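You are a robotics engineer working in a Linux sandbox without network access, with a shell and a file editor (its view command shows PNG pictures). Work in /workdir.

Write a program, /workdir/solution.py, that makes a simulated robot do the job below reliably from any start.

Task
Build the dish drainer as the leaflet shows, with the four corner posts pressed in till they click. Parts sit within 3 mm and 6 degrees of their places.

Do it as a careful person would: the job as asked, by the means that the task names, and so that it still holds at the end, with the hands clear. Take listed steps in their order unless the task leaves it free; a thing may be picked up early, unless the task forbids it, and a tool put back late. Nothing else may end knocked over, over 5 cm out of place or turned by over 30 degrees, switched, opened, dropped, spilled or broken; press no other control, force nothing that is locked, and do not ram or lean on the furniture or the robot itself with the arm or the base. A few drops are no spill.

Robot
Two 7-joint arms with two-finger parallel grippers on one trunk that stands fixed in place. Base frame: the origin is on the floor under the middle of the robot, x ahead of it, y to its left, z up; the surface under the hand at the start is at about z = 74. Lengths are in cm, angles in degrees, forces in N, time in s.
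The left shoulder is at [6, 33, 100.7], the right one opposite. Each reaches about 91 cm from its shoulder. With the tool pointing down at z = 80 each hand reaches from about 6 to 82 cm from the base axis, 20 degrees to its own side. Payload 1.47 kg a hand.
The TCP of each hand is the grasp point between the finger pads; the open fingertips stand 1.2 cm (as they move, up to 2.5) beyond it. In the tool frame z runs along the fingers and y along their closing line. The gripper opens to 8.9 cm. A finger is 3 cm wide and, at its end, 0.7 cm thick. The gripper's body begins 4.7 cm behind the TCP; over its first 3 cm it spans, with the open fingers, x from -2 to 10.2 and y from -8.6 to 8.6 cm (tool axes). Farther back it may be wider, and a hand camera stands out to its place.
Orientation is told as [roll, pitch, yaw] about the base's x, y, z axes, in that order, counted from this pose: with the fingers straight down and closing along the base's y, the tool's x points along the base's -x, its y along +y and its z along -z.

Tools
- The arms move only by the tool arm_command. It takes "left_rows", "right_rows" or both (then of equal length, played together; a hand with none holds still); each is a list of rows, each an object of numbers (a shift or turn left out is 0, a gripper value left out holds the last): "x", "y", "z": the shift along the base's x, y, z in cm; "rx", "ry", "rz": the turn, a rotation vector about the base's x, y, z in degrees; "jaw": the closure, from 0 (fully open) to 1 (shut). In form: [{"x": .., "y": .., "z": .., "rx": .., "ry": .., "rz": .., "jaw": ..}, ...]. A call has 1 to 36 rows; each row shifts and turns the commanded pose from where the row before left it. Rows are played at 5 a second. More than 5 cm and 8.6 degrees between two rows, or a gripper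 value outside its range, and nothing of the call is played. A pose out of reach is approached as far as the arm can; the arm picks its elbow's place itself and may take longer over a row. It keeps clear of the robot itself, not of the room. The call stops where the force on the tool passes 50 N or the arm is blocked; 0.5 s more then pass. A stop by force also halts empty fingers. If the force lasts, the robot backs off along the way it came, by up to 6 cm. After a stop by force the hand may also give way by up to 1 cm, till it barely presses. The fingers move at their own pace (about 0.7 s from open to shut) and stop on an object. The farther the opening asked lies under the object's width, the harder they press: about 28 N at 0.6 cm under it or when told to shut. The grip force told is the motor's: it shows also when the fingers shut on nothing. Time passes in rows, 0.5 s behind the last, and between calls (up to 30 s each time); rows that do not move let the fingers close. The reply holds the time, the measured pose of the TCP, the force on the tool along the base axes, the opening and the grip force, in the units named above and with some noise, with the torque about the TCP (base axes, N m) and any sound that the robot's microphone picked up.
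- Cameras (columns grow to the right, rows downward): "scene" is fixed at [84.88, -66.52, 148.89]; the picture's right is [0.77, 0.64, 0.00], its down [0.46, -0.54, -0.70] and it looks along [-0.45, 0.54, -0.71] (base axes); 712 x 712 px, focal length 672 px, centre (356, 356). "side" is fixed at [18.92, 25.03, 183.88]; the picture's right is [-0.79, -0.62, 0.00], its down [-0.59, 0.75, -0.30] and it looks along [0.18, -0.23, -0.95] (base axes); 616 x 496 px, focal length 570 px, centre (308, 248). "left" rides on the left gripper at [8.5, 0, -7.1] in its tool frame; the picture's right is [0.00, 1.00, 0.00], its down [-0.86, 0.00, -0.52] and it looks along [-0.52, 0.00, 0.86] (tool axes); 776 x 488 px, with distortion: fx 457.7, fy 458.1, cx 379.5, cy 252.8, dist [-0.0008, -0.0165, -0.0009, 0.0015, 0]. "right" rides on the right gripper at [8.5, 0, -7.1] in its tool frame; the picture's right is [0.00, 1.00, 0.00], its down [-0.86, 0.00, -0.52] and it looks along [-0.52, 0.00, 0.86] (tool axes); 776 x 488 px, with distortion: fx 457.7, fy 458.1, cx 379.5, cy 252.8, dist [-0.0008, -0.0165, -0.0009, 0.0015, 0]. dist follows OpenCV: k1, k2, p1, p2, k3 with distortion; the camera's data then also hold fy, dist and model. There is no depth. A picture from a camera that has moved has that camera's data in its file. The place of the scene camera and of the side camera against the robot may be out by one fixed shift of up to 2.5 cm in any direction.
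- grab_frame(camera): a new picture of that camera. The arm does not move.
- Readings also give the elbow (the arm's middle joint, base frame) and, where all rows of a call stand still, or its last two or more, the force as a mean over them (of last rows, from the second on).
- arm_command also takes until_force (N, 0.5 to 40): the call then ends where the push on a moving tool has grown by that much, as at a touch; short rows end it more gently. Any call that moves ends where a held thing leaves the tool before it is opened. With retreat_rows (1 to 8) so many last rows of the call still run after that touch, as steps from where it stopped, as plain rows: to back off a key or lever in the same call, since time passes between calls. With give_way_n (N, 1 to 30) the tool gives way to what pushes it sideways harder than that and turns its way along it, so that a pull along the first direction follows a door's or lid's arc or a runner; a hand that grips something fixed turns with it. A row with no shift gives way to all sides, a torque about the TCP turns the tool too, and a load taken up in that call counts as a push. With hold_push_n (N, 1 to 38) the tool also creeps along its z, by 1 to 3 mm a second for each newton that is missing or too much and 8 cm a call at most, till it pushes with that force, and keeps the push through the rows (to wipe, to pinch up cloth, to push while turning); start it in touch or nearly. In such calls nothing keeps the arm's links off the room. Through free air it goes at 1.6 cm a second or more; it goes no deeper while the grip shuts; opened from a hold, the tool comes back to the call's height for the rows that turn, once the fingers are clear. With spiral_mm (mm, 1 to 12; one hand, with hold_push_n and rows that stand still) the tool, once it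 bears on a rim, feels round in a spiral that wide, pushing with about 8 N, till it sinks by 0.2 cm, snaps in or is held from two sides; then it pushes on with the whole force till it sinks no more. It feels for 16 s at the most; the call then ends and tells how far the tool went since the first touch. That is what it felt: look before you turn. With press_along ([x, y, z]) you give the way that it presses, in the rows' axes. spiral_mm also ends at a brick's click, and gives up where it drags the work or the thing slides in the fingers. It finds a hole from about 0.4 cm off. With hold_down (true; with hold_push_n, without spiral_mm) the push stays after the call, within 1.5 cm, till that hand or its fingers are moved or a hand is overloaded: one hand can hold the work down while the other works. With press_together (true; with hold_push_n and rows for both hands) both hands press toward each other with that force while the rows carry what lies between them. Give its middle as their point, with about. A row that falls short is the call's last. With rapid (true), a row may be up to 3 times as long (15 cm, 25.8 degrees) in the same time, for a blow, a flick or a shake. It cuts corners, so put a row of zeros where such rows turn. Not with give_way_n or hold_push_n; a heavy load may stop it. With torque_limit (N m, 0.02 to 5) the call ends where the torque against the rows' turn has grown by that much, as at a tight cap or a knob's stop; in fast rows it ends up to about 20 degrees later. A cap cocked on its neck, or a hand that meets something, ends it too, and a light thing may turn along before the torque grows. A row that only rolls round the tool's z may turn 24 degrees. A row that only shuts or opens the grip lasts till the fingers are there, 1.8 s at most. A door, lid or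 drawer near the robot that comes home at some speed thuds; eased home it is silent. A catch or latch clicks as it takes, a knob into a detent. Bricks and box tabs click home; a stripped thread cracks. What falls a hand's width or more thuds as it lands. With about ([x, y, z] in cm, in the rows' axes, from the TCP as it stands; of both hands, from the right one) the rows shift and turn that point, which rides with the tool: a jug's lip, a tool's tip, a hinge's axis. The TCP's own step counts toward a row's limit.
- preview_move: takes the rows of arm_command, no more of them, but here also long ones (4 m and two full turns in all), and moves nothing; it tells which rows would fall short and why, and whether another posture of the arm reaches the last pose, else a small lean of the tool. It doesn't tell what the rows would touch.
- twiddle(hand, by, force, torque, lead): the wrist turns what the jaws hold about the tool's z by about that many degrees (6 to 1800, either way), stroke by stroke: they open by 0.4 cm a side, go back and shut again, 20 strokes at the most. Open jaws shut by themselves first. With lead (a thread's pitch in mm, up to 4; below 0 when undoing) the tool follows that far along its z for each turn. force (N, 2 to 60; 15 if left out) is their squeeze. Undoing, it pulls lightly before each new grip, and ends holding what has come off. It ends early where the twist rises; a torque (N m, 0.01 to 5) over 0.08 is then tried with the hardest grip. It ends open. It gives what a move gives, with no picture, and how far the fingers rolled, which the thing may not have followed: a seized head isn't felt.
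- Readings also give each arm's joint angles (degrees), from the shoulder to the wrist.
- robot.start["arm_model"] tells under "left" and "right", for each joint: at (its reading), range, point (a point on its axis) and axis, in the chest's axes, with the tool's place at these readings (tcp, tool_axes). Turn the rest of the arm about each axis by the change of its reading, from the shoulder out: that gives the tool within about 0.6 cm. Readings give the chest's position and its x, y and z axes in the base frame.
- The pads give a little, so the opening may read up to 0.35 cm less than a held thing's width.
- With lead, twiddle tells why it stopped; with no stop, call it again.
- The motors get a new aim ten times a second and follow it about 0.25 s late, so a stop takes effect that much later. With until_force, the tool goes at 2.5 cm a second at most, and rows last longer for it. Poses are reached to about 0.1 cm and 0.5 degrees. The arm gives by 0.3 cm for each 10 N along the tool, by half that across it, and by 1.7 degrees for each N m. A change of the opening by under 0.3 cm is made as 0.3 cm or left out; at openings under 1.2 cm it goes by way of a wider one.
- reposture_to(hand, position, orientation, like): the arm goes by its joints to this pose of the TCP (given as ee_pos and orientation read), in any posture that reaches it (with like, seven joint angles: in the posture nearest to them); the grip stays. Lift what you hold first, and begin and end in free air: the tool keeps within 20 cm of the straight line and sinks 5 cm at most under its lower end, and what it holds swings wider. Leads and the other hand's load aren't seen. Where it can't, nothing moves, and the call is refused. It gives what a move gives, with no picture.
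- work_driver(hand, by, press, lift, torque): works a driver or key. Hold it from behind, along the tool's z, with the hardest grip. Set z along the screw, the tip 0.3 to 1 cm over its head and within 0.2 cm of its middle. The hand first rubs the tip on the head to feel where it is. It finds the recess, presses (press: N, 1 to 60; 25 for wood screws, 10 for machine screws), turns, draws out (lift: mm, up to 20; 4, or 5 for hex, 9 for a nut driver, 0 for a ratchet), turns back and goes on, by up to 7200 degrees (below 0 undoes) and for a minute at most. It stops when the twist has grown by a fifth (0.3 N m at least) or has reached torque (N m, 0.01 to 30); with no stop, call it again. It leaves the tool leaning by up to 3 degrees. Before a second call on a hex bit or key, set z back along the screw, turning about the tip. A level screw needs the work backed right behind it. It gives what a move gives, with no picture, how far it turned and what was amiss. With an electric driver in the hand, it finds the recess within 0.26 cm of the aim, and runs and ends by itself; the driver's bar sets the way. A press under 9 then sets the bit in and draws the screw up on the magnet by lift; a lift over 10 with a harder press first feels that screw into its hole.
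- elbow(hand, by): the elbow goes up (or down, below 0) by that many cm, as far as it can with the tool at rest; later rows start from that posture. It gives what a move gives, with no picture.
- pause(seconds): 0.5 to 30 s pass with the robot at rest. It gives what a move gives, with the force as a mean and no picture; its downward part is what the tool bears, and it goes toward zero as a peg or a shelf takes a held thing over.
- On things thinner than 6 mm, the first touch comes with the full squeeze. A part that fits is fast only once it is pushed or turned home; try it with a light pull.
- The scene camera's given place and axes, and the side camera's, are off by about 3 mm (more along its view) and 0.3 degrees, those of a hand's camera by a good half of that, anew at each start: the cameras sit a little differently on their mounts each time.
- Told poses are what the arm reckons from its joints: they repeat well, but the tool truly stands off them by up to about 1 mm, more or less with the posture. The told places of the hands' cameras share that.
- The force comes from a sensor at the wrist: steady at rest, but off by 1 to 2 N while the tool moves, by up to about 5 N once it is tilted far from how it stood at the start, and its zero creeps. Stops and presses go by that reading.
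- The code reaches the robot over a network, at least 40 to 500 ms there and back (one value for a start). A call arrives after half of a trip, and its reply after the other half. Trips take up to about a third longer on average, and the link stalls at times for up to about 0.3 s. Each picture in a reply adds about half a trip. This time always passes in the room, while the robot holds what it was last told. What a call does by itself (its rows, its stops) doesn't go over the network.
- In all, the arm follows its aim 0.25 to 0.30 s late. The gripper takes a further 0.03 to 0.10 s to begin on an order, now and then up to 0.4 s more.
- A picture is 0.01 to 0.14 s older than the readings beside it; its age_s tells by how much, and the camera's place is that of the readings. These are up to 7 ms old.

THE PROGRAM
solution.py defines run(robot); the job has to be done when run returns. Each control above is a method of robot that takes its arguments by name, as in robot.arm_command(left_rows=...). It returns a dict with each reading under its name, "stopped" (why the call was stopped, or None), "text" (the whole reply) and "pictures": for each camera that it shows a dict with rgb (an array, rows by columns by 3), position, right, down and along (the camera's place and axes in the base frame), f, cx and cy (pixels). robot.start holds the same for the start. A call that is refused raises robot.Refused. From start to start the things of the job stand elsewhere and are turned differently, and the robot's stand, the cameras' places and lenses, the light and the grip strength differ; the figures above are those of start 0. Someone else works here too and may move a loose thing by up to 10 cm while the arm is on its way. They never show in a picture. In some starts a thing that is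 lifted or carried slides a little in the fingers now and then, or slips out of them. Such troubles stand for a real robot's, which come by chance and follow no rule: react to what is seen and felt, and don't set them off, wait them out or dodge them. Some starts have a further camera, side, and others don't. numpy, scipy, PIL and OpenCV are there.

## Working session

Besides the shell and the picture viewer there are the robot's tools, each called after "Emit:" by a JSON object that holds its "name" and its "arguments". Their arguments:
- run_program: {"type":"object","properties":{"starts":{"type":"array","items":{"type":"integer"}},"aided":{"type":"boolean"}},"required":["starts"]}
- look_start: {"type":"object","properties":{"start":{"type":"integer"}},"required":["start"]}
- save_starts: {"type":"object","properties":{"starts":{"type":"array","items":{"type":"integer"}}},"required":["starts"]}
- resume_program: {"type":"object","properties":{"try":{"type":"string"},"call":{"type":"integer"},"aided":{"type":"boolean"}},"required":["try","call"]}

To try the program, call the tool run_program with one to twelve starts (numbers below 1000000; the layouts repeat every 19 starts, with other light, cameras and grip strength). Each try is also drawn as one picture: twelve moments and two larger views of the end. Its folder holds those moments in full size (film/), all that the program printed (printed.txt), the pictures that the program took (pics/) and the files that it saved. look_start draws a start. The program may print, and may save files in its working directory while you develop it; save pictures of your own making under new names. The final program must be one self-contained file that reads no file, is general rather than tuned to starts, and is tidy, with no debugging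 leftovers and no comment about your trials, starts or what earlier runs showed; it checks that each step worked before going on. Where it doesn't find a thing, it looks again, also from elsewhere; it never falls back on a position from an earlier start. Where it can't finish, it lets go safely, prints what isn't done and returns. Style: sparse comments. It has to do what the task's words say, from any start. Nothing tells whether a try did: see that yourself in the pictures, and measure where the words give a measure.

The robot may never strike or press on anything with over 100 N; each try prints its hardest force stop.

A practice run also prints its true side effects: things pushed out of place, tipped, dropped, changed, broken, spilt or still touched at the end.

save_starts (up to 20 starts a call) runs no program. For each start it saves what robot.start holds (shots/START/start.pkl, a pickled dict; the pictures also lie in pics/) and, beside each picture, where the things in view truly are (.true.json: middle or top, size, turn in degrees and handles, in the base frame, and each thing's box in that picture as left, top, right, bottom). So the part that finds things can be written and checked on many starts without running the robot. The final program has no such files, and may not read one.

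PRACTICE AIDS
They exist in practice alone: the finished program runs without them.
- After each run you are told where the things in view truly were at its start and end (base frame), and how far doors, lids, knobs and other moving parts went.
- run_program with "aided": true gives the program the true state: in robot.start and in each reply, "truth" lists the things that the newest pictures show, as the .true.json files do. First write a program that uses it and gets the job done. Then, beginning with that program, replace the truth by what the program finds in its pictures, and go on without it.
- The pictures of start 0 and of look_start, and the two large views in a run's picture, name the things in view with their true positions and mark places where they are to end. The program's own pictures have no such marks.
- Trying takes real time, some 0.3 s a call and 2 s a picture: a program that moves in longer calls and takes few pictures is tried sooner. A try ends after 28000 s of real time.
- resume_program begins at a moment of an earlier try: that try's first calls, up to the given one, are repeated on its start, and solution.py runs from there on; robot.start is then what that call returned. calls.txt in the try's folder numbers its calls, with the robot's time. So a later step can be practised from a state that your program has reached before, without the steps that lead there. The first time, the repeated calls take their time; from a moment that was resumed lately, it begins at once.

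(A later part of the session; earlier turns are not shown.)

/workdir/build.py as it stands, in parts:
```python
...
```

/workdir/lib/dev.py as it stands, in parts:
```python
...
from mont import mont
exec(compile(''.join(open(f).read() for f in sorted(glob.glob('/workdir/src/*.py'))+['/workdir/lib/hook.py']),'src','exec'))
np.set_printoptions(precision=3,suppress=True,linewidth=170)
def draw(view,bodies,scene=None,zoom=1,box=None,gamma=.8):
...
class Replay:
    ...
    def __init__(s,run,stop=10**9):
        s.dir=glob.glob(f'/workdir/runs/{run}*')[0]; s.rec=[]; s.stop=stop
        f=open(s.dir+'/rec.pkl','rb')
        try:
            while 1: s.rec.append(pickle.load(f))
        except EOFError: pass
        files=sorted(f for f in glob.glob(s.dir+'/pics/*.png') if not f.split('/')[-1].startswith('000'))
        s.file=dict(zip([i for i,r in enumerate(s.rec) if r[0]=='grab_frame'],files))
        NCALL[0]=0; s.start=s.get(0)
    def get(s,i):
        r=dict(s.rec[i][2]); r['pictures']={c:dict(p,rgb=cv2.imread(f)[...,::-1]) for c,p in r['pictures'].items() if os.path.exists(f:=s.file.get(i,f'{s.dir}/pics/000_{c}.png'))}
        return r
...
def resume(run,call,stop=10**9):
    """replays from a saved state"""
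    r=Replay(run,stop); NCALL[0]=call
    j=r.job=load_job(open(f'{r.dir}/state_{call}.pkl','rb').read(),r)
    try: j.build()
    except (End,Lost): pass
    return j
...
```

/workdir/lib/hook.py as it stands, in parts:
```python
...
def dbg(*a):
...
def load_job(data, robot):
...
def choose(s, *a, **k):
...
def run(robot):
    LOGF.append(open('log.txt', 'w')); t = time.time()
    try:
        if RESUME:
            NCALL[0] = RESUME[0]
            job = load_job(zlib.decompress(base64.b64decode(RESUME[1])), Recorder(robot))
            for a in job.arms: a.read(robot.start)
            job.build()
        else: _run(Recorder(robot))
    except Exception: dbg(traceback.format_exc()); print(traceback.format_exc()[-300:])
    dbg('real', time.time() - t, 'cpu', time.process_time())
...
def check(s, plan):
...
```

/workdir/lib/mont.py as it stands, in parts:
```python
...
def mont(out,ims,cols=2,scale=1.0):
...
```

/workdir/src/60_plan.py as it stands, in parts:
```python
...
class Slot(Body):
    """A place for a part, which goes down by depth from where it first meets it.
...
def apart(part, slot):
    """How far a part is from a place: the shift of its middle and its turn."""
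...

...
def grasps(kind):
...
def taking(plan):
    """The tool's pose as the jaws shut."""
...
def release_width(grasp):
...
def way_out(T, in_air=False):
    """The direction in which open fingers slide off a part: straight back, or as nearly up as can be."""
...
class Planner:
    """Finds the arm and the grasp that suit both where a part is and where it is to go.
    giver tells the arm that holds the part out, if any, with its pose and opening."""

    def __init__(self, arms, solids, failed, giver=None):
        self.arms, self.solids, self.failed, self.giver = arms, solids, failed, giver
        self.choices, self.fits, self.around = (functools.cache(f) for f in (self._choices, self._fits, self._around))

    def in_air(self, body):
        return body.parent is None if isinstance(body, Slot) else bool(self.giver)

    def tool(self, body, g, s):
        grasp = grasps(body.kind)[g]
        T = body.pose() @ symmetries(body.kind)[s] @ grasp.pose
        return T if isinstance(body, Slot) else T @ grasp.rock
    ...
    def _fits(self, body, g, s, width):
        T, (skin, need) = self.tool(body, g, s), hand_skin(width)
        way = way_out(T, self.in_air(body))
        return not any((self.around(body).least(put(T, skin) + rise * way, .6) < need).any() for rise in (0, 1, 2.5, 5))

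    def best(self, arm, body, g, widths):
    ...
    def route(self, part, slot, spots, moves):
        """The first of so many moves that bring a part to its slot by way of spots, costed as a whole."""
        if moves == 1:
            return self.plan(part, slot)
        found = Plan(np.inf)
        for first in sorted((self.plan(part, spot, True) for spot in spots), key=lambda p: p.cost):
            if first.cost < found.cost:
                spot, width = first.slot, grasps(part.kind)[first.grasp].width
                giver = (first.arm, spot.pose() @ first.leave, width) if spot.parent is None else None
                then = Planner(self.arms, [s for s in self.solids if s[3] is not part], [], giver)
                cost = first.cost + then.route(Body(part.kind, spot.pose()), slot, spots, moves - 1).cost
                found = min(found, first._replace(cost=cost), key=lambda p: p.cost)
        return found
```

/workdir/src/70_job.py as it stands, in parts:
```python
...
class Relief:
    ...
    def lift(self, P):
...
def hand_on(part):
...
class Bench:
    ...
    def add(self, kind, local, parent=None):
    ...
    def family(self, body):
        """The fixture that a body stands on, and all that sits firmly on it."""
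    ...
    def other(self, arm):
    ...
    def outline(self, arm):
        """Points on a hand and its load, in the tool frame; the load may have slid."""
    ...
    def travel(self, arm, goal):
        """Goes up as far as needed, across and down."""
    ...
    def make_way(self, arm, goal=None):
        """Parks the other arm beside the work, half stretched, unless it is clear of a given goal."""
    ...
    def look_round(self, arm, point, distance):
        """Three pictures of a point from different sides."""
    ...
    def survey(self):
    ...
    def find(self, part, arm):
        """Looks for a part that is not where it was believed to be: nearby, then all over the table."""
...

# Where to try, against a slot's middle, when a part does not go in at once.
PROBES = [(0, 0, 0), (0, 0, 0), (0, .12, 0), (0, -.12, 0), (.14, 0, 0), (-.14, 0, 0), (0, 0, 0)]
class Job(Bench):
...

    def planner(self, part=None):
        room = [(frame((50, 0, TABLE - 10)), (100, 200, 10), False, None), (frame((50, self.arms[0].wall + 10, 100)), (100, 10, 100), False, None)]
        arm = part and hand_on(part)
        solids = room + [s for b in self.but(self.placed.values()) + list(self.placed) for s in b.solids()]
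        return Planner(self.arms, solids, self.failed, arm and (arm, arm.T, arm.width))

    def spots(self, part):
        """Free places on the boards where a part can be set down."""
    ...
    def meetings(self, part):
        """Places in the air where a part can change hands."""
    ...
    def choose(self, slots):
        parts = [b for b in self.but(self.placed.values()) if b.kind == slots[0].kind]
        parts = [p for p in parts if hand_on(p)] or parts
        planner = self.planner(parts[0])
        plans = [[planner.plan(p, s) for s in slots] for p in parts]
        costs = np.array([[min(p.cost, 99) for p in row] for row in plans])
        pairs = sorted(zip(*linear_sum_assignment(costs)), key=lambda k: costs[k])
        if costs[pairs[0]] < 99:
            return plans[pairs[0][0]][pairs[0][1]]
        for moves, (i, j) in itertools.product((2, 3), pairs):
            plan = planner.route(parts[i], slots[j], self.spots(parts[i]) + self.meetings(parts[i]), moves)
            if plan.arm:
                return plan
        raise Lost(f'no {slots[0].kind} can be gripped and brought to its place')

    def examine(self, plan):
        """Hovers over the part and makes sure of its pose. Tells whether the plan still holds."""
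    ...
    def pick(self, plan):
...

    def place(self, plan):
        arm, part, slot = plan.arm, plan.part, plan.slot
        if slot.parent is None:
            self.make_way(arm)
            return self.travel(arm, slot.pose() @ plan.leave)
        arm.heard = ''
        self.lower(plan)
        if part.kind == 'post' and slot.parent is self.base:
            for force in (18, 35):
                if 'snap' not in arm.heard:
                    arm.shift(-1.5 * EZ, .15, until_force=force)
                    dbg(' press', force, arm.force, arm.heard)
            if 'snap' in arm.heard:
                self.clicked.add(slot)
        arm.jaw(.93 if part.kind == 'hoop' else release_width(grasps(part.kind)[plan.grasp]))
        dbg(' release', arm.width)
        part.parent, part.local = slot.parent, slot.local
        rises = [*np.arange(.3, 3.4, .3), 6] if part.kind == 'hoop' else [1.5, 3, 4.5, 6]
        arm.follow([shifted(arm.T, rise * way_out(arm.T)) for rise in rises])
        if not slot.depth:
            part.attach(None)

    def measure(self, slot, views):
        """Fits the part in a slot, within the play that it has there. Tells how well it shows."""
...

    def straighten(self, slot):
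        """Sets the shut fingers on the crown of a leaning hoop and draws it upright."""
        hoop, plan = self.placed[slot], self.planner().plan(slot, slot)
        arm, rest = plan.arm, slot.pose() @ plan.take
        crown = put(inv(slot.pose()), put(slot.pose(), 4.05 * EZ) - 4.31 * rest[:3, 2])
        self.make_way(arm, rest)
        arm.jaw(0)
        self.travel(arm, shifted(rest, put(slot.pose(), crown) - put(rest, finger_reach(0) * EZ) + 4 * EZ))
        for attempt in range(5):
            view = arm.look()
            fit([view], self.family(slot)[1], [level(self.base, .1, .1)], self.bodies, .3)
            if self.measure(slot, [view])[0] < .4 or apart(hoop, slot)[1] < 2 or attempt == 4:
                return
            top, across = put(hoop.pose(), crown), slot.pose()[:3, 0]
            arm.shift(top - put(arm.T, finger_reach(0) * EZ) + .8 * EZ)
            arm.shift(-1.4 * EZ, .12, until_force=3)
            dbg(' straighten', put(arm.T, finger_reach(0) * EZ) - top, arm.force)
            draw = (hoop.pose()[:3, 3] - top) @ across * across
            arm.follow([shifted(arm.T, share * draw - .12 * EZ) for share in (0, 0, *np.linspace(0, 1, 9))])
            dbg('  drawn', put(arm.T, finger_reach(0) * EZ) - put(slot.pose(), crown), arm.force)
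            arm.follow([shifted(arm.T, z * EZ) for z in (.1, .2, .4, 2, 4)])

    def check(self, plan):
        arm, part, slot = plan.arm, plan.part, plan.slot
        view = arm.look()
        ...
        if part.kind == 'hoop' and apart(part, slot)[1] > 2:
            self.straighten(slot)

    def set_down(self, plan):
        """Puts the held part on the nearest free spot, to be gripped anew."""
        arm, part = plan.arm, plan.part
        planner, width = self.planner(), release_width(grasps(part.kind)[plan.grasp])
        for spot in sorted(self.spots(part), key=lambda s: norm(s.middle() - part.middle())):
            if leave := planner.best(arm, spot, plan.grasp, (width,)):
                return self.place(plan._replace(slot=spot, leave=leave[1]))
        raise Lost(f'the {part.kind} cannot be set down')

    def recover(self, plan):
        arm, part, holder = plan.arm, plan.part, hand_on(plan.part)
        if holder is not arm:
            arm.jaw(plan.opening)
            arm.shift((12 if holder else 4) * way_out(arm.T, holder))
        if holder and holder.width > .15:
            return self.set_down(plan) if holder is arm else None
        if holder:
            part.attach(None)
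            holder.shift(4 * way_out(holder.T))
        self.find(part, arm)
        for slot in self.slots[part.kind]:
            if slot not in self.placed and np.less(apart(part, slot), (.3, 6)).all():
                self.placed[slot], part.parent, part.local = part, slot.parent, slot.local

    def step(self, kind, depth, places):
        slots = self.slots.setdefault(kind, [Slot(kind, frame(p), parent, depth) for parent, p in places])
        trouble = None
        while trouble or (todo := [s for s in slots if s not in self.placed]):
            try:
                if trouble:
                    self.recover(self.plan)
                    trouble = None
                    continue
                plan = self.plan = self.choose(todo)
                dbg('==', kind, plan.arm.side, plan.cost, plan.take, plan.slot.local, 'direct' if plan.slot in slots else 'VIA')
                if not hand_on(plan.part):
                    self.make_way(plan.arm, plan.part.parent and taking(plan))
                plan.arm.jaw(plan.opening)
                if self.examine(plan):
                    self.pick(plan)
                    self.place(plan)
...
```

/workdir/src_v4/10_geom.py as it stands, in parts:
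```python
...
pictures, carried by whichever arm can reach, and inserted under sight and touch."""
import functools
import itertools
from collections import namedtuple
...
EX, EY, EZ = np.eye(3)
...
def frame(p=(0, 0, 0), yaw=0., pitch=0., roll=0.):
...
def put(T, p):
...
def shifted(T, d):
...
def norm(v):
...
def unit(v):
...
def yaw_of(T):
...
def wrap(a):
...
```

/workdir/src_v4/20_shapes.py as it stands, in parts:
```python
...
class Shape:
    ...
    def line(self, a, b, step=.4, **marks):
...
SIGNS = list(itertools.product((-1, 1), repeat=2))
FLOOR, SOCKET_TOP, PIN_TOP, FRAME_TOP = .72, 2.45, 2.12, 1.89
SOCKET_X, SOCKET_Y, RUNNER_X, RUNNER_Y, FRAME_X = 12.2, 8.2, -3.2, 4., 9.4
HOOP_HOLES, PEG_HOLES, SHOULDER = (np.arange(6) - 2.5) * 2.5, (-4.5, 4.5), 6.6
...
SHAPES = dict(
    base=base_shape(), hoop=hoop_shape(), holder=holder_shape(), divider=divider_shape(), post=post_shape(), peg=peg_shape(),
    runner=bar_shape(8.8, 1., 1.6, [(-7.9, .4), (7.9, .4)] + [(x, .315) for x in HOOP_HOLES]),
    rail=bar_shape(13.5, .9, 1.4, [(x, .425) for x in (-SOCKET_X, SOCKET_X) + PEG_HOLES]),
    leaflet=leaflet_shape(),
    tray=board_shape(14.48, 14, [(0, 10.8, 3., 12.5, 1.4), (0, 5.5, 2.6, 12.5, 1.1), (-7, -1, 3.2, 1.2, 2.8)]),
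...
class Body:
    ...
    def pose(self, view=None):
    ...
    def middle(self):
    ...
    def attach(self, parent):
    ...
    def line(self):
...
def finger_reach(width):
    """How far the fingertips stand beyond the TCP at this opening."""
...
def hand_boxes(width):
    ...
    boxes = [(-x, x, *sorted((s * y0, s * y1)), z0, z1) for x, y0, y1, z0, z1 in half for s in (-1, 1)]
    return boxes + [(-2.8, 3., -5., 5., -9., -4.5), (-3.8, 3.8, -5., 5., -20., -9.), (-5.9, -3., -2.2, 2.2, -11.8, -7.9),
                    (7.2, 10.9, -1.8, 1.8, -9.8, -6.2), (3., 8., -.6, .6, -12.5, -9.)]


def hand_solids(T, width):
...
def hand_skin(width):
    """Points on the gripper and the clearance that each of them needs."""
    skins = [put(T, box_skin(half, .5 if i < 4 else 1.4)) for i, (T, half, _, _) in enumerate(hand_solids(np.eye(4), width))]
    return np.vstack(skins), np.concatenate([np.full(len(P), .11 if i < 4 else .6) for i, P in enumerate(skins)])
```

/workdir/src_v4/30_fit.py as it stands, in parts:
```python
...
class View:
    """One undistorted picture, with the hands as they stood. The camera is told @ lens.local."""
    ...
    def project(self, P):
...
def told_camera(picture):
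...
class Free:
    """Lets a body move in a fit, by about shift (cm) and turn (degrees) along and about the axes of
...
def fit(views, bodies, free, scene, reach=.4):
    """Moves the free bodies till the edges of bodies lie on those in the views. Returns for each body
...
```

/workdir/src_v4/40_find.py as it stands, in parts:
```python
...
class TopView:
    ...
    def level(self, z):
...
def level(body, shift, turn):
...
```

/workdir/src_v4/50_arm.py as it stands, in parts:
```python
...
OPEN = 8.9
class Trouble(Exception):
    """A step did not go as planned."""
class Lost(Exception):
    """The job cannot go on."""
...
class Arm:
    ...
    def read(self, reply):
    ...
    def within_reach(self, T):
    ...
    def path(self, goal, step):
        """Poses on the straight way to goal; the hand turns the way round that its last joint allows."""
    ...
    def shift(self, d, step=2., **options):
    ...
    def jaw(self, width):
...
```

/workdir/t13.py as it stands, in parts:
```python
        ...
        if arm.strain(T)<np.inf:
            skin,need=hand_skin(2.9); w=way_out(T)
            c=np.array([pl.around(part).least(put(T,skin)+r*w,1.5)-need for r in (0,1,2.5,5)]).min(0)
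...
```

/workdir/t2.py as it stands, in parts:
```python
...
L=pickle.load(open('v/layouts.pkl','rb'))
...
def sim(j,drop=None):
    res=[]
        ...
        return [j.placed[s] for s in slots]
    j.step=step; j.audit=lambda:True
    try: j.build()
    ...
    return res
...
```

```bash
cd /workdir && cat > t14.py <<'EOF'
from t2 import *
for i in range(19):
    d={}
    for k,T in L[i]: d.setdefault(k,[]).append(T)
    R=d['rack'][0]; Tr=d['tray'][0]; B=d['base'][0]
    f=lambda T,P,k: '(%5.1f %5.1f %4.1f y%4.0f)'%(*put(inv(P),put(T,SHAPES[k].middle)),wrap(2*(yaw_of(T)-yaw_of(P)))/2)
    print('%2d base %.0f %5.1f y%4.0f rack %5.1f %5.1f y%3.0f'%(i,*B[:2,3],yaw_of(B),*(R-B)[:2,3],yaw_of(R)),*[f(T,R,'runner') for T in d['runner']],'tray %5.1f %5.1f y%3.0f'%(*(Tr-B)[:2,3],yaw_of(Tr)),f(d['holder'][0],Tr,'holder'), 'r=%.0f'%max(norm(put(T,SHAPES['runner'].middle)[:2]) for T in d['runner']))
EOF
python t14.py
```

```text
 0 base 50  -2.0 y -91 rack  -2.3  30.1 y -1 (  5.9  16.5  1.4 y  24) ( -7.3  -2.3  1.8 y  64) tray  -1.0 -32.8 y -2 (  5.9  -1.0  5.2 y -90) r=70
 1 base 50   1.3 y -87 rack  -2.3  30.7 y -7 (  3.2  18.8  1.3 y -41) ( -9.7   5.0  1.8 y  73) tray  -1.4 -31.5 y  0 (  1.0 -20.6  4.2 y  22) r=73
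 2 base 49  -8.1 y -91 rack  -0.2  29.4 y  0 (  0.2   6.4  1.8 y -88) ( 12.1  15.1  0.8 y   4) tray  -0.5 -31.9 y  6 (  6.0  -1.1  5.2 y -90) r=71
 3 base 57  -1.1 y -90 rack  -2.2  29.5 y  4 ( -8.9  -3.5  1.8 y  74) (-17.3   2.6  1.0 y -87) tray  -2.6 -33.1 y -1 (  6.1  -1.1  5.2 y -90) r=52
 4 base 63   0.3 y -91 rack  -4.2  34.6 y  2 ( -3.5   0.0  1.8 y -90) (-16.3  -0.5  1.5 y -72) tray  -4.3 -30.5 y  0 (  0.0 -19.6  4.2 y -56) r=65
 5 base 45   1.5 y -88 rack  -1.2  29.8 y  0 ( 18.6   2.0  0.8 y -82) (-17.9 -16.4  0.8 y -86) tray   0.5 -32.2 y  3 (  5.9  -1.0  5.2 y -90) r=70
 6 base 48  -2.3 y -92 rack  -2.5  30.2 y -5 ( -3.1  16.0  1.2 y  13) ( 18.2  12.4  0.8 y -86) tray   0.0 -32.9 y  0 ( 17.5   3.2  4.2 y -24) r=76
 7 base 57   7.9 y -89 rack  -3.4  32.3 y-13 ( 17.3   5.8  0.8 y -77) ( -7.9  -3.8  1.8 y -55) tray  -1.6 -32.5 y -2 (  3.0 -19.7  4.2 y   0) r=83
 8 base 66   4.8 y -91 rack  -3.3  33.7 y  3 ( -3.5   0.1  1.8 y -90) (-13.8   0.6  1.8 y -66) tray  -2.3 -31.0 y  5 ( 11.5  -1.6  5.2 y -82) r=70
 9 base 65  -4.6 y -90 rack  -0.9  30.1 y  1 ( 18.6   3.9  0.8 y  87) (-12.8  -0.1  1.8 y -64) tray  -2.6 -31.8 y  2 ( 13.4  -2.0  5.2 y -85) r=88
10 base 60  11.1 y -94 rack  -2.2  30.8 y  2 (  6.5  16.6  0.8 y  -5) (-13.2   4.5  1.8 y  68) tray  -0.5 -31.8 y -5 (  6.1  -1.0  5.2 y -90) r=86
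11 base 53   6.6 y -95 rack  -4.0  31.7 y  6 ( -6.3   1.3  1.8 y  63) (-15.6   2.6  1.5 y  82) tray  -2.6 -31.0 y -1 (  1.5 -20.8  4.2 y -53) r=58
12 base 67   9.5 y -96 rack  -2.2  30.5 y -3 ( -6.9   8.3  1.8 y  71) (-17.8 -10.9  0.8 y -82) tray  -3.4 -34.7 y  0 (  5.4 -18.9  4.2 y   3) r=76
13 base 58  10.2 y -89 rack  -7.1  31.1 y -6 ( -0.9  10.3  1.8 y  86) (-13.1  -5.6  1.8 y  63) tray  -3.4 -29.8 y  0 (  7.6  -1.3  5.2 y -76) r=73
14 base 47   4.7 y -85 rack  -6.4  30.1 y -1 (-13.8 -20.4  1.3 y -90) (-13.9   4.1  1.8 y  56) tray  -3.0 -30.8 y  2 (  6.1  -1.0  5.2 y -90) r=48
15 base 63  11.5 y -89 rack  -7.5  29.2 y -1 (  9.8  20.4  0.8 y -28) (-13.6 -16.0  1.5 y -86) tray  -4.1 -31.7 y  0 ( 17.5  -3.1  4.2 y  -1) r=89
16 base 45  -9.2 y -89 rack  -4.0  31.4 y -5 (  6.6  16.0  1.0 y   6) (-16.8   4.5  1.0 y  89) tray  -1.3 -31.0 y  0 ( -2.3 -17.9  4.2 y -78) r=62
17 base 55  -9.4 y -92 rack  -3.6  33.7 y  6 ( -3.6  -0.0  1.8 y -90) ( -9.8   2.6  1.8 y  71) tray  -0.8 -30.5 y -1 (  6.0  -1.0  5.2 y -90) r=53
18 base 62  11.0 y -90 rack  -4.4  31.4 y  4 ( -2.6  -5.7  1.8 y -80) (-14.2 -12.0  1.8 y -60) tray  -2.7 -32.8 y  5 (  6.1  -1.0  5.2 y -90) r=66
```

```bash
cd /workdir && cat > t15.py <<'EOF'
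import sys; sys.path.insert(0,'lib')
from dev import *
r=Replay('017_start19'); j=load_job(open(f'{r.dir}/'+sorted(f for f in os.listdir(r.dir) if f.startswith('state'))[0],'rb').read(),r)
c=[]
for i,(n,k,rep,cc) in enumerate(r.rec):
    if n!='grab_frame':
        if i: 
            for x in j.arms: x.read(rep)
    else:
        arm=[x for x in j.arms if x.side==k['camera']][0]; o=j.other(arm)
        e=put(inv(o.T),told_camera(rep['pictures'][arm.side])[:3,3])
        if norm(e)<45: c.append((i,e,o.T.copy(),o.width,arm,{a.side:(a.T,a.width) for a in j.arms}))
ims=[]
for key in (lambda t:-unit(t[1])[0],lambda t:unit(t[1])[0],lambda t:-abs(unit(t[1])[1])):
    i,e,T,w,arm,h=min(c,key=key); print(i,e,w)
    v=View(r.get(i)['pictures'][arm.side],arm.lens,h)
    im=draw(v,[],[],zoom=2,gamma=.6)
    for F,half,_,_ in hand_solids(T,w)[-7:]:
        P=put(F,np.array(list(itertools.product(*zip(-half,half))))); uv=(v.project(P)[0]*2).astype(int)
        for a in range(8):
            for b in (1,2,4):
                if a&b==0: cv2.line(im,tuple(map(int,uv[a])),tuple(map(int,uv[a|b])),(0,255,0),1)
    u=(v.project(put(T,(0,0,-5)))[0]*2).astype(int); im=np.pad(im,((300,300),(300,300),(0,0)))
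    ims.append(im[max(0,u[1]+20):u[1]+580,u[0]+20:u[0]+580])
mont('v/a.png',ims,3,1)
EOF
python t15.py
```

```text
71 [ 32.793 -17.228 -22.67 ] 2.01
135 [-12.822  -7.447   8.857] 8.87
7 [ 4.714 42.312  0.252] 8.87
```

View /workdir/v/a.png

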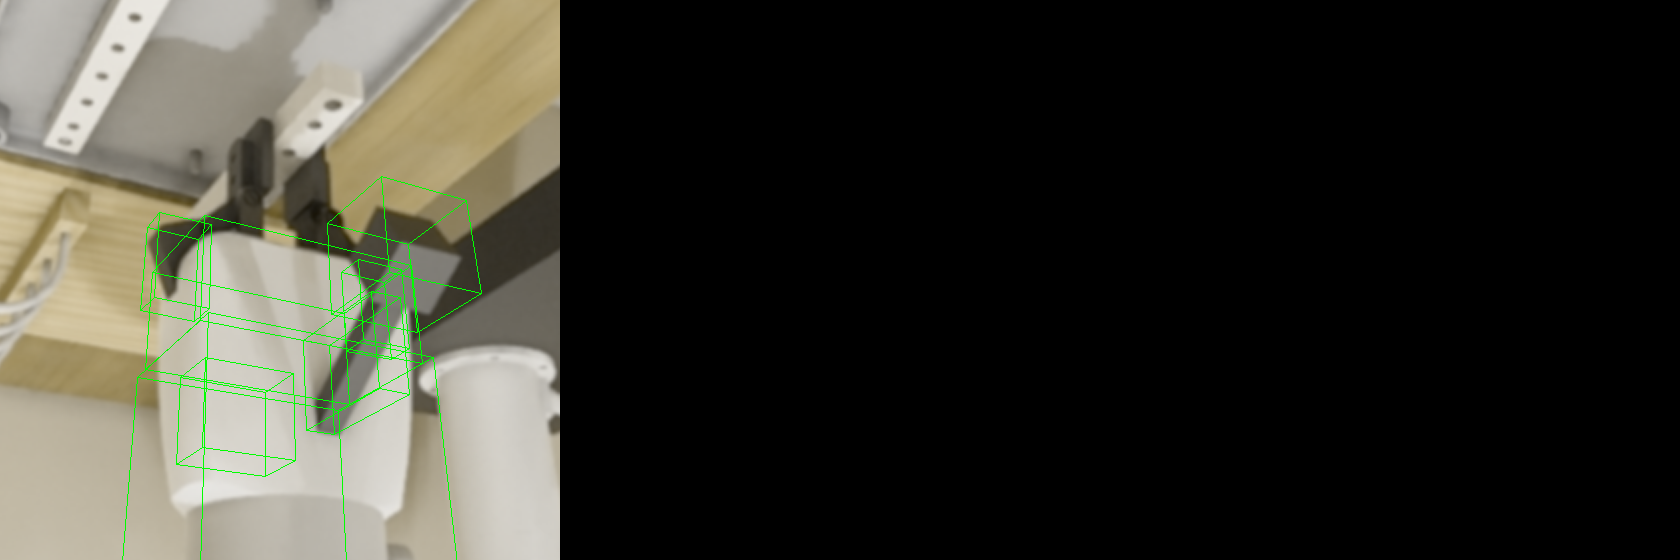

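```bash
cd /workdir && cat > t15.py <<'EOF'
import sys; sys.path.insert(0,'lib')
from dev import *
r=Replay('016_start12'); j=load_job(open(f'{r.dir}/state_463.pkl','rb').read(),r)
c=[]
for i,(n,k,rep,cc) in enumerate(r.rec):
    if n!='grab_frame':
        for x in j.arms: x.read(rep)
    else:
        arm=[x for x in j.arms if x.side==k['camera']][0]; o=j.other(arm)
        C=told_camera(rep['pictures'][arm.side]); e=put(inv(o.T),C[:3,3]); q=put(inv(C),put(o.T,(0,0,-7)))
        if norm(e)<50 and abs(q[0])<.6*q[2] and abs(q[1])<.4*q[2]: c.append((i,e,o.T.copy(),o.width,arm,{a.side:(a.T,a.width) for a in j.arms}))
ims=[]
B=[(-1.8,1.8,-4.,4.,-6.2,-4.6),(-2.4,2.4,-4.6,4.6,-9,-6.2),(-3.8,3.8,-4.8,4.8,-20,-9)]
for key in (lambda t:-unit(t[1][:2])[0],lambda t:unit(t[1][:2])[0],lambda t:-abs(unit(t[1][:2])[1])):
    i,e,T,w,arm,h=min(c,key=key); print(i,e,w)
    v=View(r.get(i)['pictures'][arm.side],arm.lens,h)
    im=draw(v,[],[],zoom=2,gamma=.6)
    for b in B:
        P=put(T,np.array(list(itertools.product(*np.reshape(b,(3,2)))))); uv=(v.project(P)[0]*2).astype(int)
        for a in range(8):
            for b in (1,2,4):
                if a&b==0: cv2.line(im,tuple(map(int,uv[a])),tuple(map(int,uv[a|b])),(0,255,0),1)
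    u=(v.project(put(T,(0,0,-5)))[0]*2).astype(int); im=np.pad(im,((300,300),(300,300),(0,0)))
    ims.append(im[max(0,u[1]+60):u[1]+540,u[0]+60:u[0]+540])
mont('v/a.png',ims,3,1)
EOF
python t15.py
```

```text
70 [ 40.223  17.463 -18.062] 2.01
306 [-32.011 -12.532 -22.242] 1.39
354 [ -0.405 -33.975 -22.549] 1.36
```

View /workdir/v/a.png

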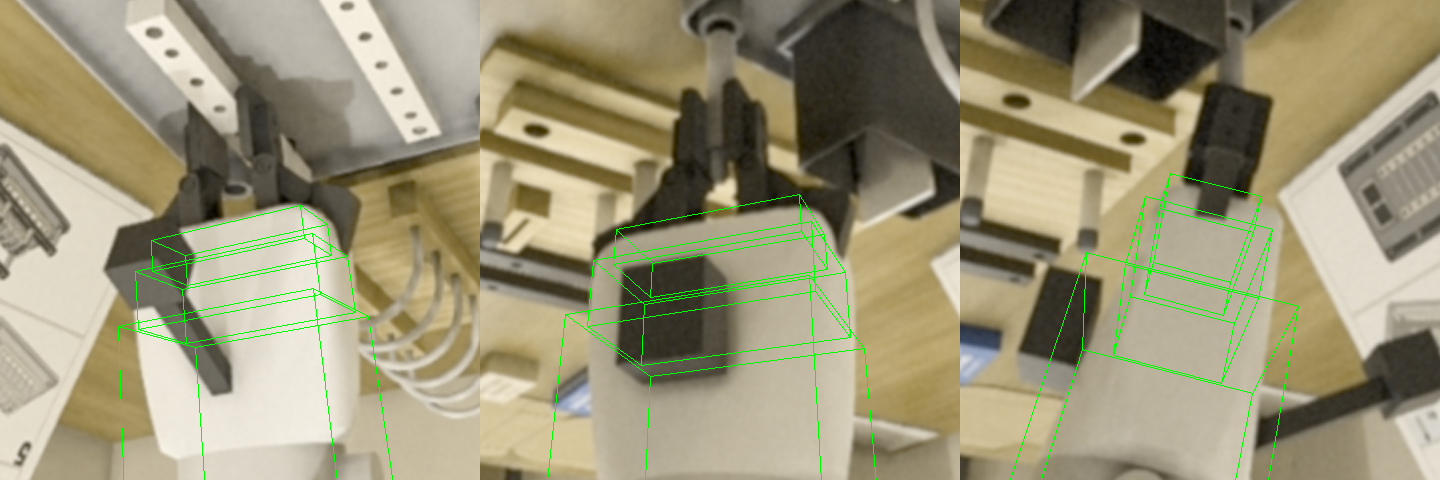

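```bash
cd /workdir && cat > lib/ed.py <<'EOF'
def sub(f,a,b,n=1):
    s=open(f).read(); assert s.count(a)==n,(f,a,s.count(a)); open(f,'w').write(s.replace(a,b))
G,S,F,D,A,P,J=['/workdir/src/'+x for x in ('10_geom.py','20_shapes.py','30_fit.py','40_find.py','50_arm.py','60_plan.py','70_job.py')]
EOF
python - <<'EOF'
import sys; sys.path.insert(0,'lib')
from ed import *
sub(S,'''    return boxes + [(-2.8, 3., -5., 5., -9., -4.5), (-3.8, 3.8, -5., 5., -20., -9.), (-5.9, -3., -2.2, 2.2, -11.8, -7.9),
                    (7.2, 10.9, -1.8, 1.8, -9.8, -6.2), (3., 8., -.6, .6, -12.5, -9.)]''','''    return boxes + [(-2.2, 2.8, -4.5, 4.5, -6.5, -4.5), (-2.8, 3., -4.9, 4.9, -9., -6.5), (-3.8, 3.8, -5., 5., -20., -9.),
                    (-5.9, -3., -2.2, 2.2, -11.8, -7.9), (7.2, 10.9, -1.8, 1.8, -9.8, -6.2), (3., 8., -.6, .6, -12.5, -9.)]''')
sub(S,'''    """Points on the gripper and the clearance that each of them needs."""''','''    """Points on the gripper, and which of them are on the fingertips."""''')
sub(S,'''np.full(len(P), .11 if i < 4 else .6)''','''np.full(len(P), i < 4)''')
sub(P,'''    giver tells the arm that holds the part out, if any, with its pose and opening."""

    def __init__(self, arms, solids, failed, giver=None):
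        self.arms, self.solids, self.failed, self.giver = arms, solids, failed, giver
''','''    giver tells the arm that holds the part out, if any, with its pose and opening."""

    def __init__(self, arms, solids, failed, giver, clearance):
        self.arms, self.solids, self.failed, self.giver, self.clearance = arms, solids, failed, giver, clearance
''')
sub(P,'''        T, (skin, need) = self.tool(body, g, s), hand_skin(width)
        way = way_out(T, self.in_air(body))
''','''        T, (skin, tips) = self.tool(body, g, s), hand_skin(width)
        way, need = way_out(T, self.in_air(body)), np.where(tips, .11, self.clearance)
''')
sub(P,'''[], giver)''','''[], giver, self.clearance)''')
sub(J,'''    def planner(self, part=None):''','''    def planner(self, part=None, clearance=.6):''')
sub(J,'''arm and (arm, arm.T, arm.width))''','''arm and (arm, arm.T, arm.width), clearance)''')
sub(J,'''        planner = self.planner(parts[0])
        plans = [[planner.plan(p, s) for s in slots] for p in parts]
        costs = np.array([[min(p.cost, 99) for p in row] for row in plans])
        pairs = sorted(zip(*linear_sum_assignment(costs)), key=lambda k: costs[k])
        if costs[pairs[0]] < 99:
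            return plans[pairs[0][0]][pairs[0][1]]
        for moves, (i, j) in itertools.product((2, 3), pairs):
            plan = planner.route(parts[i], slots[j], self.spots(parts[i]) + self.meetings(parts[i]), moves)
            if plan.arm:
                return plan
''','''        for clearance in (.6, .15):
            planner = self.planner(parts[0], clearance)
            plans = [[planner.plan(p, s) for s in slots] for p in parts]
            costs = np.array([[min(p.cost, 99) for p in row] for row in plans])
            pairs = sorted(zip(*linear_sum_assignment(costs)), key=lambda k: costs[k])
            if costs[pairs[0]] < 99:
                return plans[pairs[0][0]][pairs[0][1]]
            for moves, (i, j) in itertools.product((2, 3), pairs):
                plan = planner.route(parts[i], slots[j], self.spots(parts[i]) + self.meetings(parts[i]), moves)
                if plan.arm:
                    return plan
''')
EOF
sed -i 's/skin,need=hand_skin(2.9);/skin,tips=hand_skin(2.9); need=np.where(tips,.11,.6);/' t13.py; python t13.py | head -8;  python t2.py 9 3 16
```

```text
[82.9 29.7 74.   0.   0.  88. ]
[array([72.529, 15.402, 75.2  ]), array([72.457, 19.501, 75.2  ]), array([72.386, 23.6  , 75.2  ]), array([72.314, 27.7  , 75.2  ]), array([72.243, 31.799, 75.2  ]), array([72.171, 35.898, 75.2  ])] [64.351 25.51  74.     0.     0.     1.   ] [ 62.674 -36.407  74.      0.      0.      2.   ]
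[ 0.1   0.06 13.    0.   33.72  0.42] [ 1.84  4.9  -6.5 ]
[ 0.    0.05 16.   20.   36.36  0.15] [ 2.8  4.5 -4.5]
[-0.03  0.06 13.    0.   29.72  0.5 ] [ 1.84  4.9  -6.5 ]
[-0.03  0.06 13.    0.   33.72  0.42] [-2.2 -4.5 -4.5]
[-0.06  0.06 14.    0.   33.72  0.85] [ 1.84  4.9  -6.5 ]
[-0.06  0.05 13.   10.   34.4   0.47] [-0.75  -6.46  -7.487]
9 11s ru:L15>15 ho:L12>12 ho:L12>12 ho:L12>12 ho:L12>12 ho:R12>12 po:R12>12 po:L12>12 ra:R24>24 pe:R12>12 pe:R24>24
3 3s ru:L0>45~R46>12 pe:R12>12
16 6s ru:L24>50~R46>12 ru:L12>46~R50>24
```

```bash
cd /workdir && python - <<'EOF'
import sys; sys.path.insert(0,'lib')
from ed import *
sub(J,'for clearance in (.6, .15):','for clearance in (.6, .35, .15):')
s=open(J).read()
a=s.index('    def set_down(self, plan):')
s=s[:a]+'''    def set_down(self, plan):
        """Puts the held part on the nearest free spot, to be gripped anew. Tells whether there is one."""
        arm, part = plan.arm, plan.part
        planner, width = self.planner(), release_width(grasps(part.kind)[plan.grasp])
        for spot in sorted(self.spots(part), key=lambda s: norm(s.middle() - part.middle())):
            if leave := planner.best(arm, spot, plan.grasp, (width,)):
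                self.place(plan._replace(slot=spot, leave=leave[1]))
                return True
        return False

    def let_go(self, part):
        """Lowers a held part onto the emptiest stretch of a board, however it hangs in the fingers."""
        arm = hand_on(part)
        skin, relief, board = self.outline(arm), self.relief(), self.boards[self.arms.index(arm)]
        ways = [put(board.pose(), (x, y, 0)) - part.middle() for x in (-7, 0, 7) for y in (-6, 0, 6)]
        poses = [shifted(arm.T, d + relief.lift(put(arm.T, skin) + d) * EZ) for d in ways]
        self.make_way(arm)
        self.travel(arm, arm.within_reach(min(poses, key=lambda T: T[2, 3])))
        arm.shift(-12 * EZ, .5, until_force=4)
        arm.jaw(arm.width + 1.5)
        part.attach(None)
        arm.shift(6 * way_out(arm.T))

    def seek(self, part, arm):
        """Finds a part anew; it may turn out to sit in its place after all."""
        self.find(part, arm)
        for slot in self.slots[part.kind]:
            if slot not in self.placed and np.less(apart(part, slot), (.3, 6)).all():
                self.placed[slot], part.parent, part.local = part, slot.parent, slot.local

    def recover(self, plan, tries):
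        arm, part, holder = plan.arm, plan.part, hand_on(plan.part)
        if holder is not arm:
            arm.jaw(plan.opening)
            arm.shift((12 if holder else 4) * way_out(arm.T, holder))
        if holder and holder.width < .15:
            part.attach(None)
            holder.shift(4 * way_out(holder.T))
        elif holder:
            if tries % 3 and (holder is not arm or self.set_down(plan)):
                return
            self.let_go(part)
        self.seek(part, arm)

    def step(self, kind, depth, places):
        slots = self.slots.setdefault(kind, [Slot(kind, frame(p), parent, depth) for parent, p in places])
        tries = 0
        while tries or (todo := [s for s in slots if s not in self.placed]):
            try:
                if tries:
                    self.recover(self.plan, tries)
                    tries = 0
                    continue
                plan = self.plan = self.choose(todo)
                dbg('==', kind, plan.arm.side, plan.cost, plan.take, plan.slot.local, 'direct' if plan.slot in slots else 'VIA')
                if not hand_on(plan.part):
                    self.make_way(plan.arm, plan.part.parent and taking(plan))
                plan.arm.jaw(plan.opening)
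                if self.examine(plan):
                    self.pick(plan)
                    self.place(plan)
                    if plan.slot in slots:
                        self.check(plan)
            except Trouble as trouble:
                dbg('TROUBLE', str(trouble), self.plan.arm.T, self.plan.arm.width)
                self.failed.append((self.plan.part, self.plan.arm, self.plan.grasp))
                tries = sum(failed[0] is self.plan.part for failed in self.failed)
                if tries > 8:
                    raise Lost(str(trouble)) from trouble
        return [self.placed[s] for s in slots]

    def audit(self):
        """Looks the drainer over and mends what it can. Tells whether all was well."""
        arm = self.plan.arm
        arm.jaw(OPEN)
        views = self.look_round(arm, self.base.middle() + 4 * EZ, 27)
        fit(views, self.family(self.base)[1], [level(self.base, .2, .3)] + [Free(v.slack, .04, 0) for v in views], self.bodies, .5)
        seen = {slot: self.measure(slot, views) for slot in self.placed}
        missing = [slot for slot, (share, count) in seen.items() if share < .35 and count > 30]
        leaning = [slot for slot, part in self.placed.items() if part.kind == 'hoop' and apart(part, slot)[1] > 2.5]
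        dbg('AUDIT', len(missing), len(leaning))
        for slot in missing:
            self.seek(self.placed.pop(slot), arm)
        for slot in () if missing else leaning:
            self.straighten(slot)
        return not missing and not leaning

    def build(self):
        base = self.base
        self.step('runner', 1.4, [(base, (RUNNER_X, s * RUNNER_Y, FLOOR)) for s in (-1, 1)])
        self.step('hoop', 1.6, [(base, (RUNNER_X + x, 0, FLOOR)) for x in HOOP_HOLES])
        holder, = self.step('holder', 1.2, [(base, (FRAME_X, 0, FLOOR))])
        self.step('divider', 8.2, [(holder, (0, 0, .3))])
        self.step('post', 1.75, [(base, (i * SOCKET_X, j * SOCKET_Y, FLOOR)) for i, j in SIGNS])
        rails = self.step('rail', 1.5, [(base, (0, s * SOCKET_Y, FLOOR + SHOULDER)) for s in (-1, 1)])
        self.step('peg', 1.2, [(rail, (x, 0, .2)) for rail in rails for x in PEG_HOLES])

    def complete(self):
        for _ in range(4):
            self.build()
            if self.audit():
                break

    def withdraw(self):
        for part in filter(hand_on, self.bodies):
            with contextlib.suppress(Trouble):
                self.let_go(part)
        for arm in self.arms:
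            with contextlib.suppress(Trouble):
                self.make_way(arm)

    def undone(self):
        fitted = [slot.kind for slot in self.placed]
        notes = [f'{n - fitted.count(kind)} of {n} {kind}s not fitted' for kind, n in WANTED.items() if fitted.count(kind) < n]
        notes += [f'a {part.kind} is askew' for slot, part in self.placed.items() if not np.less(apart(part, slot), (.3, 6)).all()]
        return notes + ['a post was not heard to click' for slot in self.placed if slot.kind == 'post' and slot not in self.clicked]


def run(robot):
    job = Job(robot)
    try:
        job.survey()
        job.complete()
    except (Lost, Trouble, robot.Refused) as error:
        print('Stopped:', error)
    job.withdraw()
    notes = job.undone()
    print('Not done: ' + '; '.join(notes) if notes else 'The drainer is built.')
'''
open(J,'w').write(s)
sub(J,'''# Where to try, against''','''WANTED = dict(runner=2, hoop=6, holder=1, divider=1, post=4, rail=2, peg=4)

# Where to try, against''')
sub(G,'import functools\n','import contextlib\nimport functools\n')
sub(J,'''        if part.kind == 'post' and slot.parent is self.base:
            for force in (18, 35):
                if 'snap' not in arm.heard:
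                    arm.shift(-1.5 * EZ, .15, until_force=force)
                    dbg(' press', force, arm.force, arm.heard)
            if 'snap' in arm.heard:
                self.clicked.add(slot)
''','''        if part.kind == 'post' and slot.parent is self.base:
            self.click(arm, slot)
''')
sub(J,'''    def place(self, plan):''','''    def click(self, arm, slot):
        for force in (18, 35):
            if 'snap' not in arm.heard:
                arm.shift(-1.5 * EZ, .15, until_force=force)
                dbg(' press', force, arm.force, arm.heard)
        if 'snap' in arm.heard:
            self.clicked.add(slot)

    def place(self, plan):''')
sub(J,'''    def straighten(self, slot):
        """Sets the shut fingers on the crown of a leaning hoop and draws it upright."""
        hoop, plan = self.placed[slot], self.planner().plan(slot, slot)
        arm, rest = plan.arm, slot.pose() @ plan.take
        crown = put(inv(slot.pose()), put(slot.pose(), 4.05 * EZ) - 4.31 * rest[:3, 2])
        self.make_way(arm, rest)
        arm.jaw(0)
        self.travel(arm, shifted(rest, put(slot.pose(), crown) - put(rest, finger_reach(0) * EZ) + 4 * EZ))
''','''    def point_at(self, slot, centre, radius):
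        """Brings shut fingers over the top of a fitted part, a ball about the height centre.
        Returns the arm and the point of the part that they would touch."""
        plan = self.planner(clearance=.15).plan(slot, slot)
        if not plan.arm:
            raise Trouble(f'a fitted {slot.kind} cannot be reached')
        arm, rest = plan.arm, slot.pose() @ plan.take
        top = put(slot.pose(), centre * EZ) - radius * rest[:3, 2]
        self.make_way(arm, rest)
        arm.jaw(0)
        self.travel(arm, shifted(rest, top - put(rest, finger_reach(0) * EZ) + 4 * EZ))
        return arm, put(inv(slot.pose()), top)

    def press_home(self, slot):
        """Presses on the top of a post that did not click while it was held."""
        arm = self.point_at(slot, 7.75, .35)[0]
        arm.heard = ''
        arm.shift(-5 * EZ, .3, until_force=4)
        self.click(arm, slot)
        arm.shift(4 * EZ)

    def straighten(self, slot):
        """Sets the shut fingers on the crown of a leaning hoop and draws it upright."""
        hoop, (arm, crown) = self.placed[slot], self.point_at(slot, 4.05, 4.31)
''')
sub(J,'''            self.straighten(slot)

    def set_down''','''            self.straighten(slot)
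        if part.kind == 'post' and slot not in self.clicked:
            self.press_home(slot)

    def set_down''')
EOF
sed -i 's/            job.build()/            job.complete(); job.withdraw(); print(job.undone())/' lib/hook.py; sed -i "s/j.audit=lambda:True//" t2.py; sed -i 's/j.step=step; $/j.step=step/' t2.py;  python t2.py 9
```

```text
9 9s ru:L15>15 ho:L12>12 ho:L12>12 ho:L12>12 ho:L12>12 ho:R12>12 po:R12>12 po:L12>12 ra:R24>24 pe:R12>12 pe:R24>24
```

```bash
cd /workdir && python - <<'EOF'
import sys; sys.path.insert(0,'lib')
from ed import *
sub(J,'''        self.find(part, arm)
        for slot in self.slots''','''        self.placed = {slot: other for slot, other in self.placed.items() if other is not part}
        self.find(part, arm)
        for slot in self.slots''')
sub(J,'self.seek(self.placed.pop(slot), arm)','self.seek(self.placed[slot], arm)')
sub(J,'''            if self.audit():
                break

    def withdraw''','''            with contextlib.suppress(Trouble):
                if self.audit():
                    return

    def withdraw''')
EOF
python build.py dev && python -m pyflakes solution.py 2>&1 | head
```

```text
python3.13: No module named pyflakes
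```

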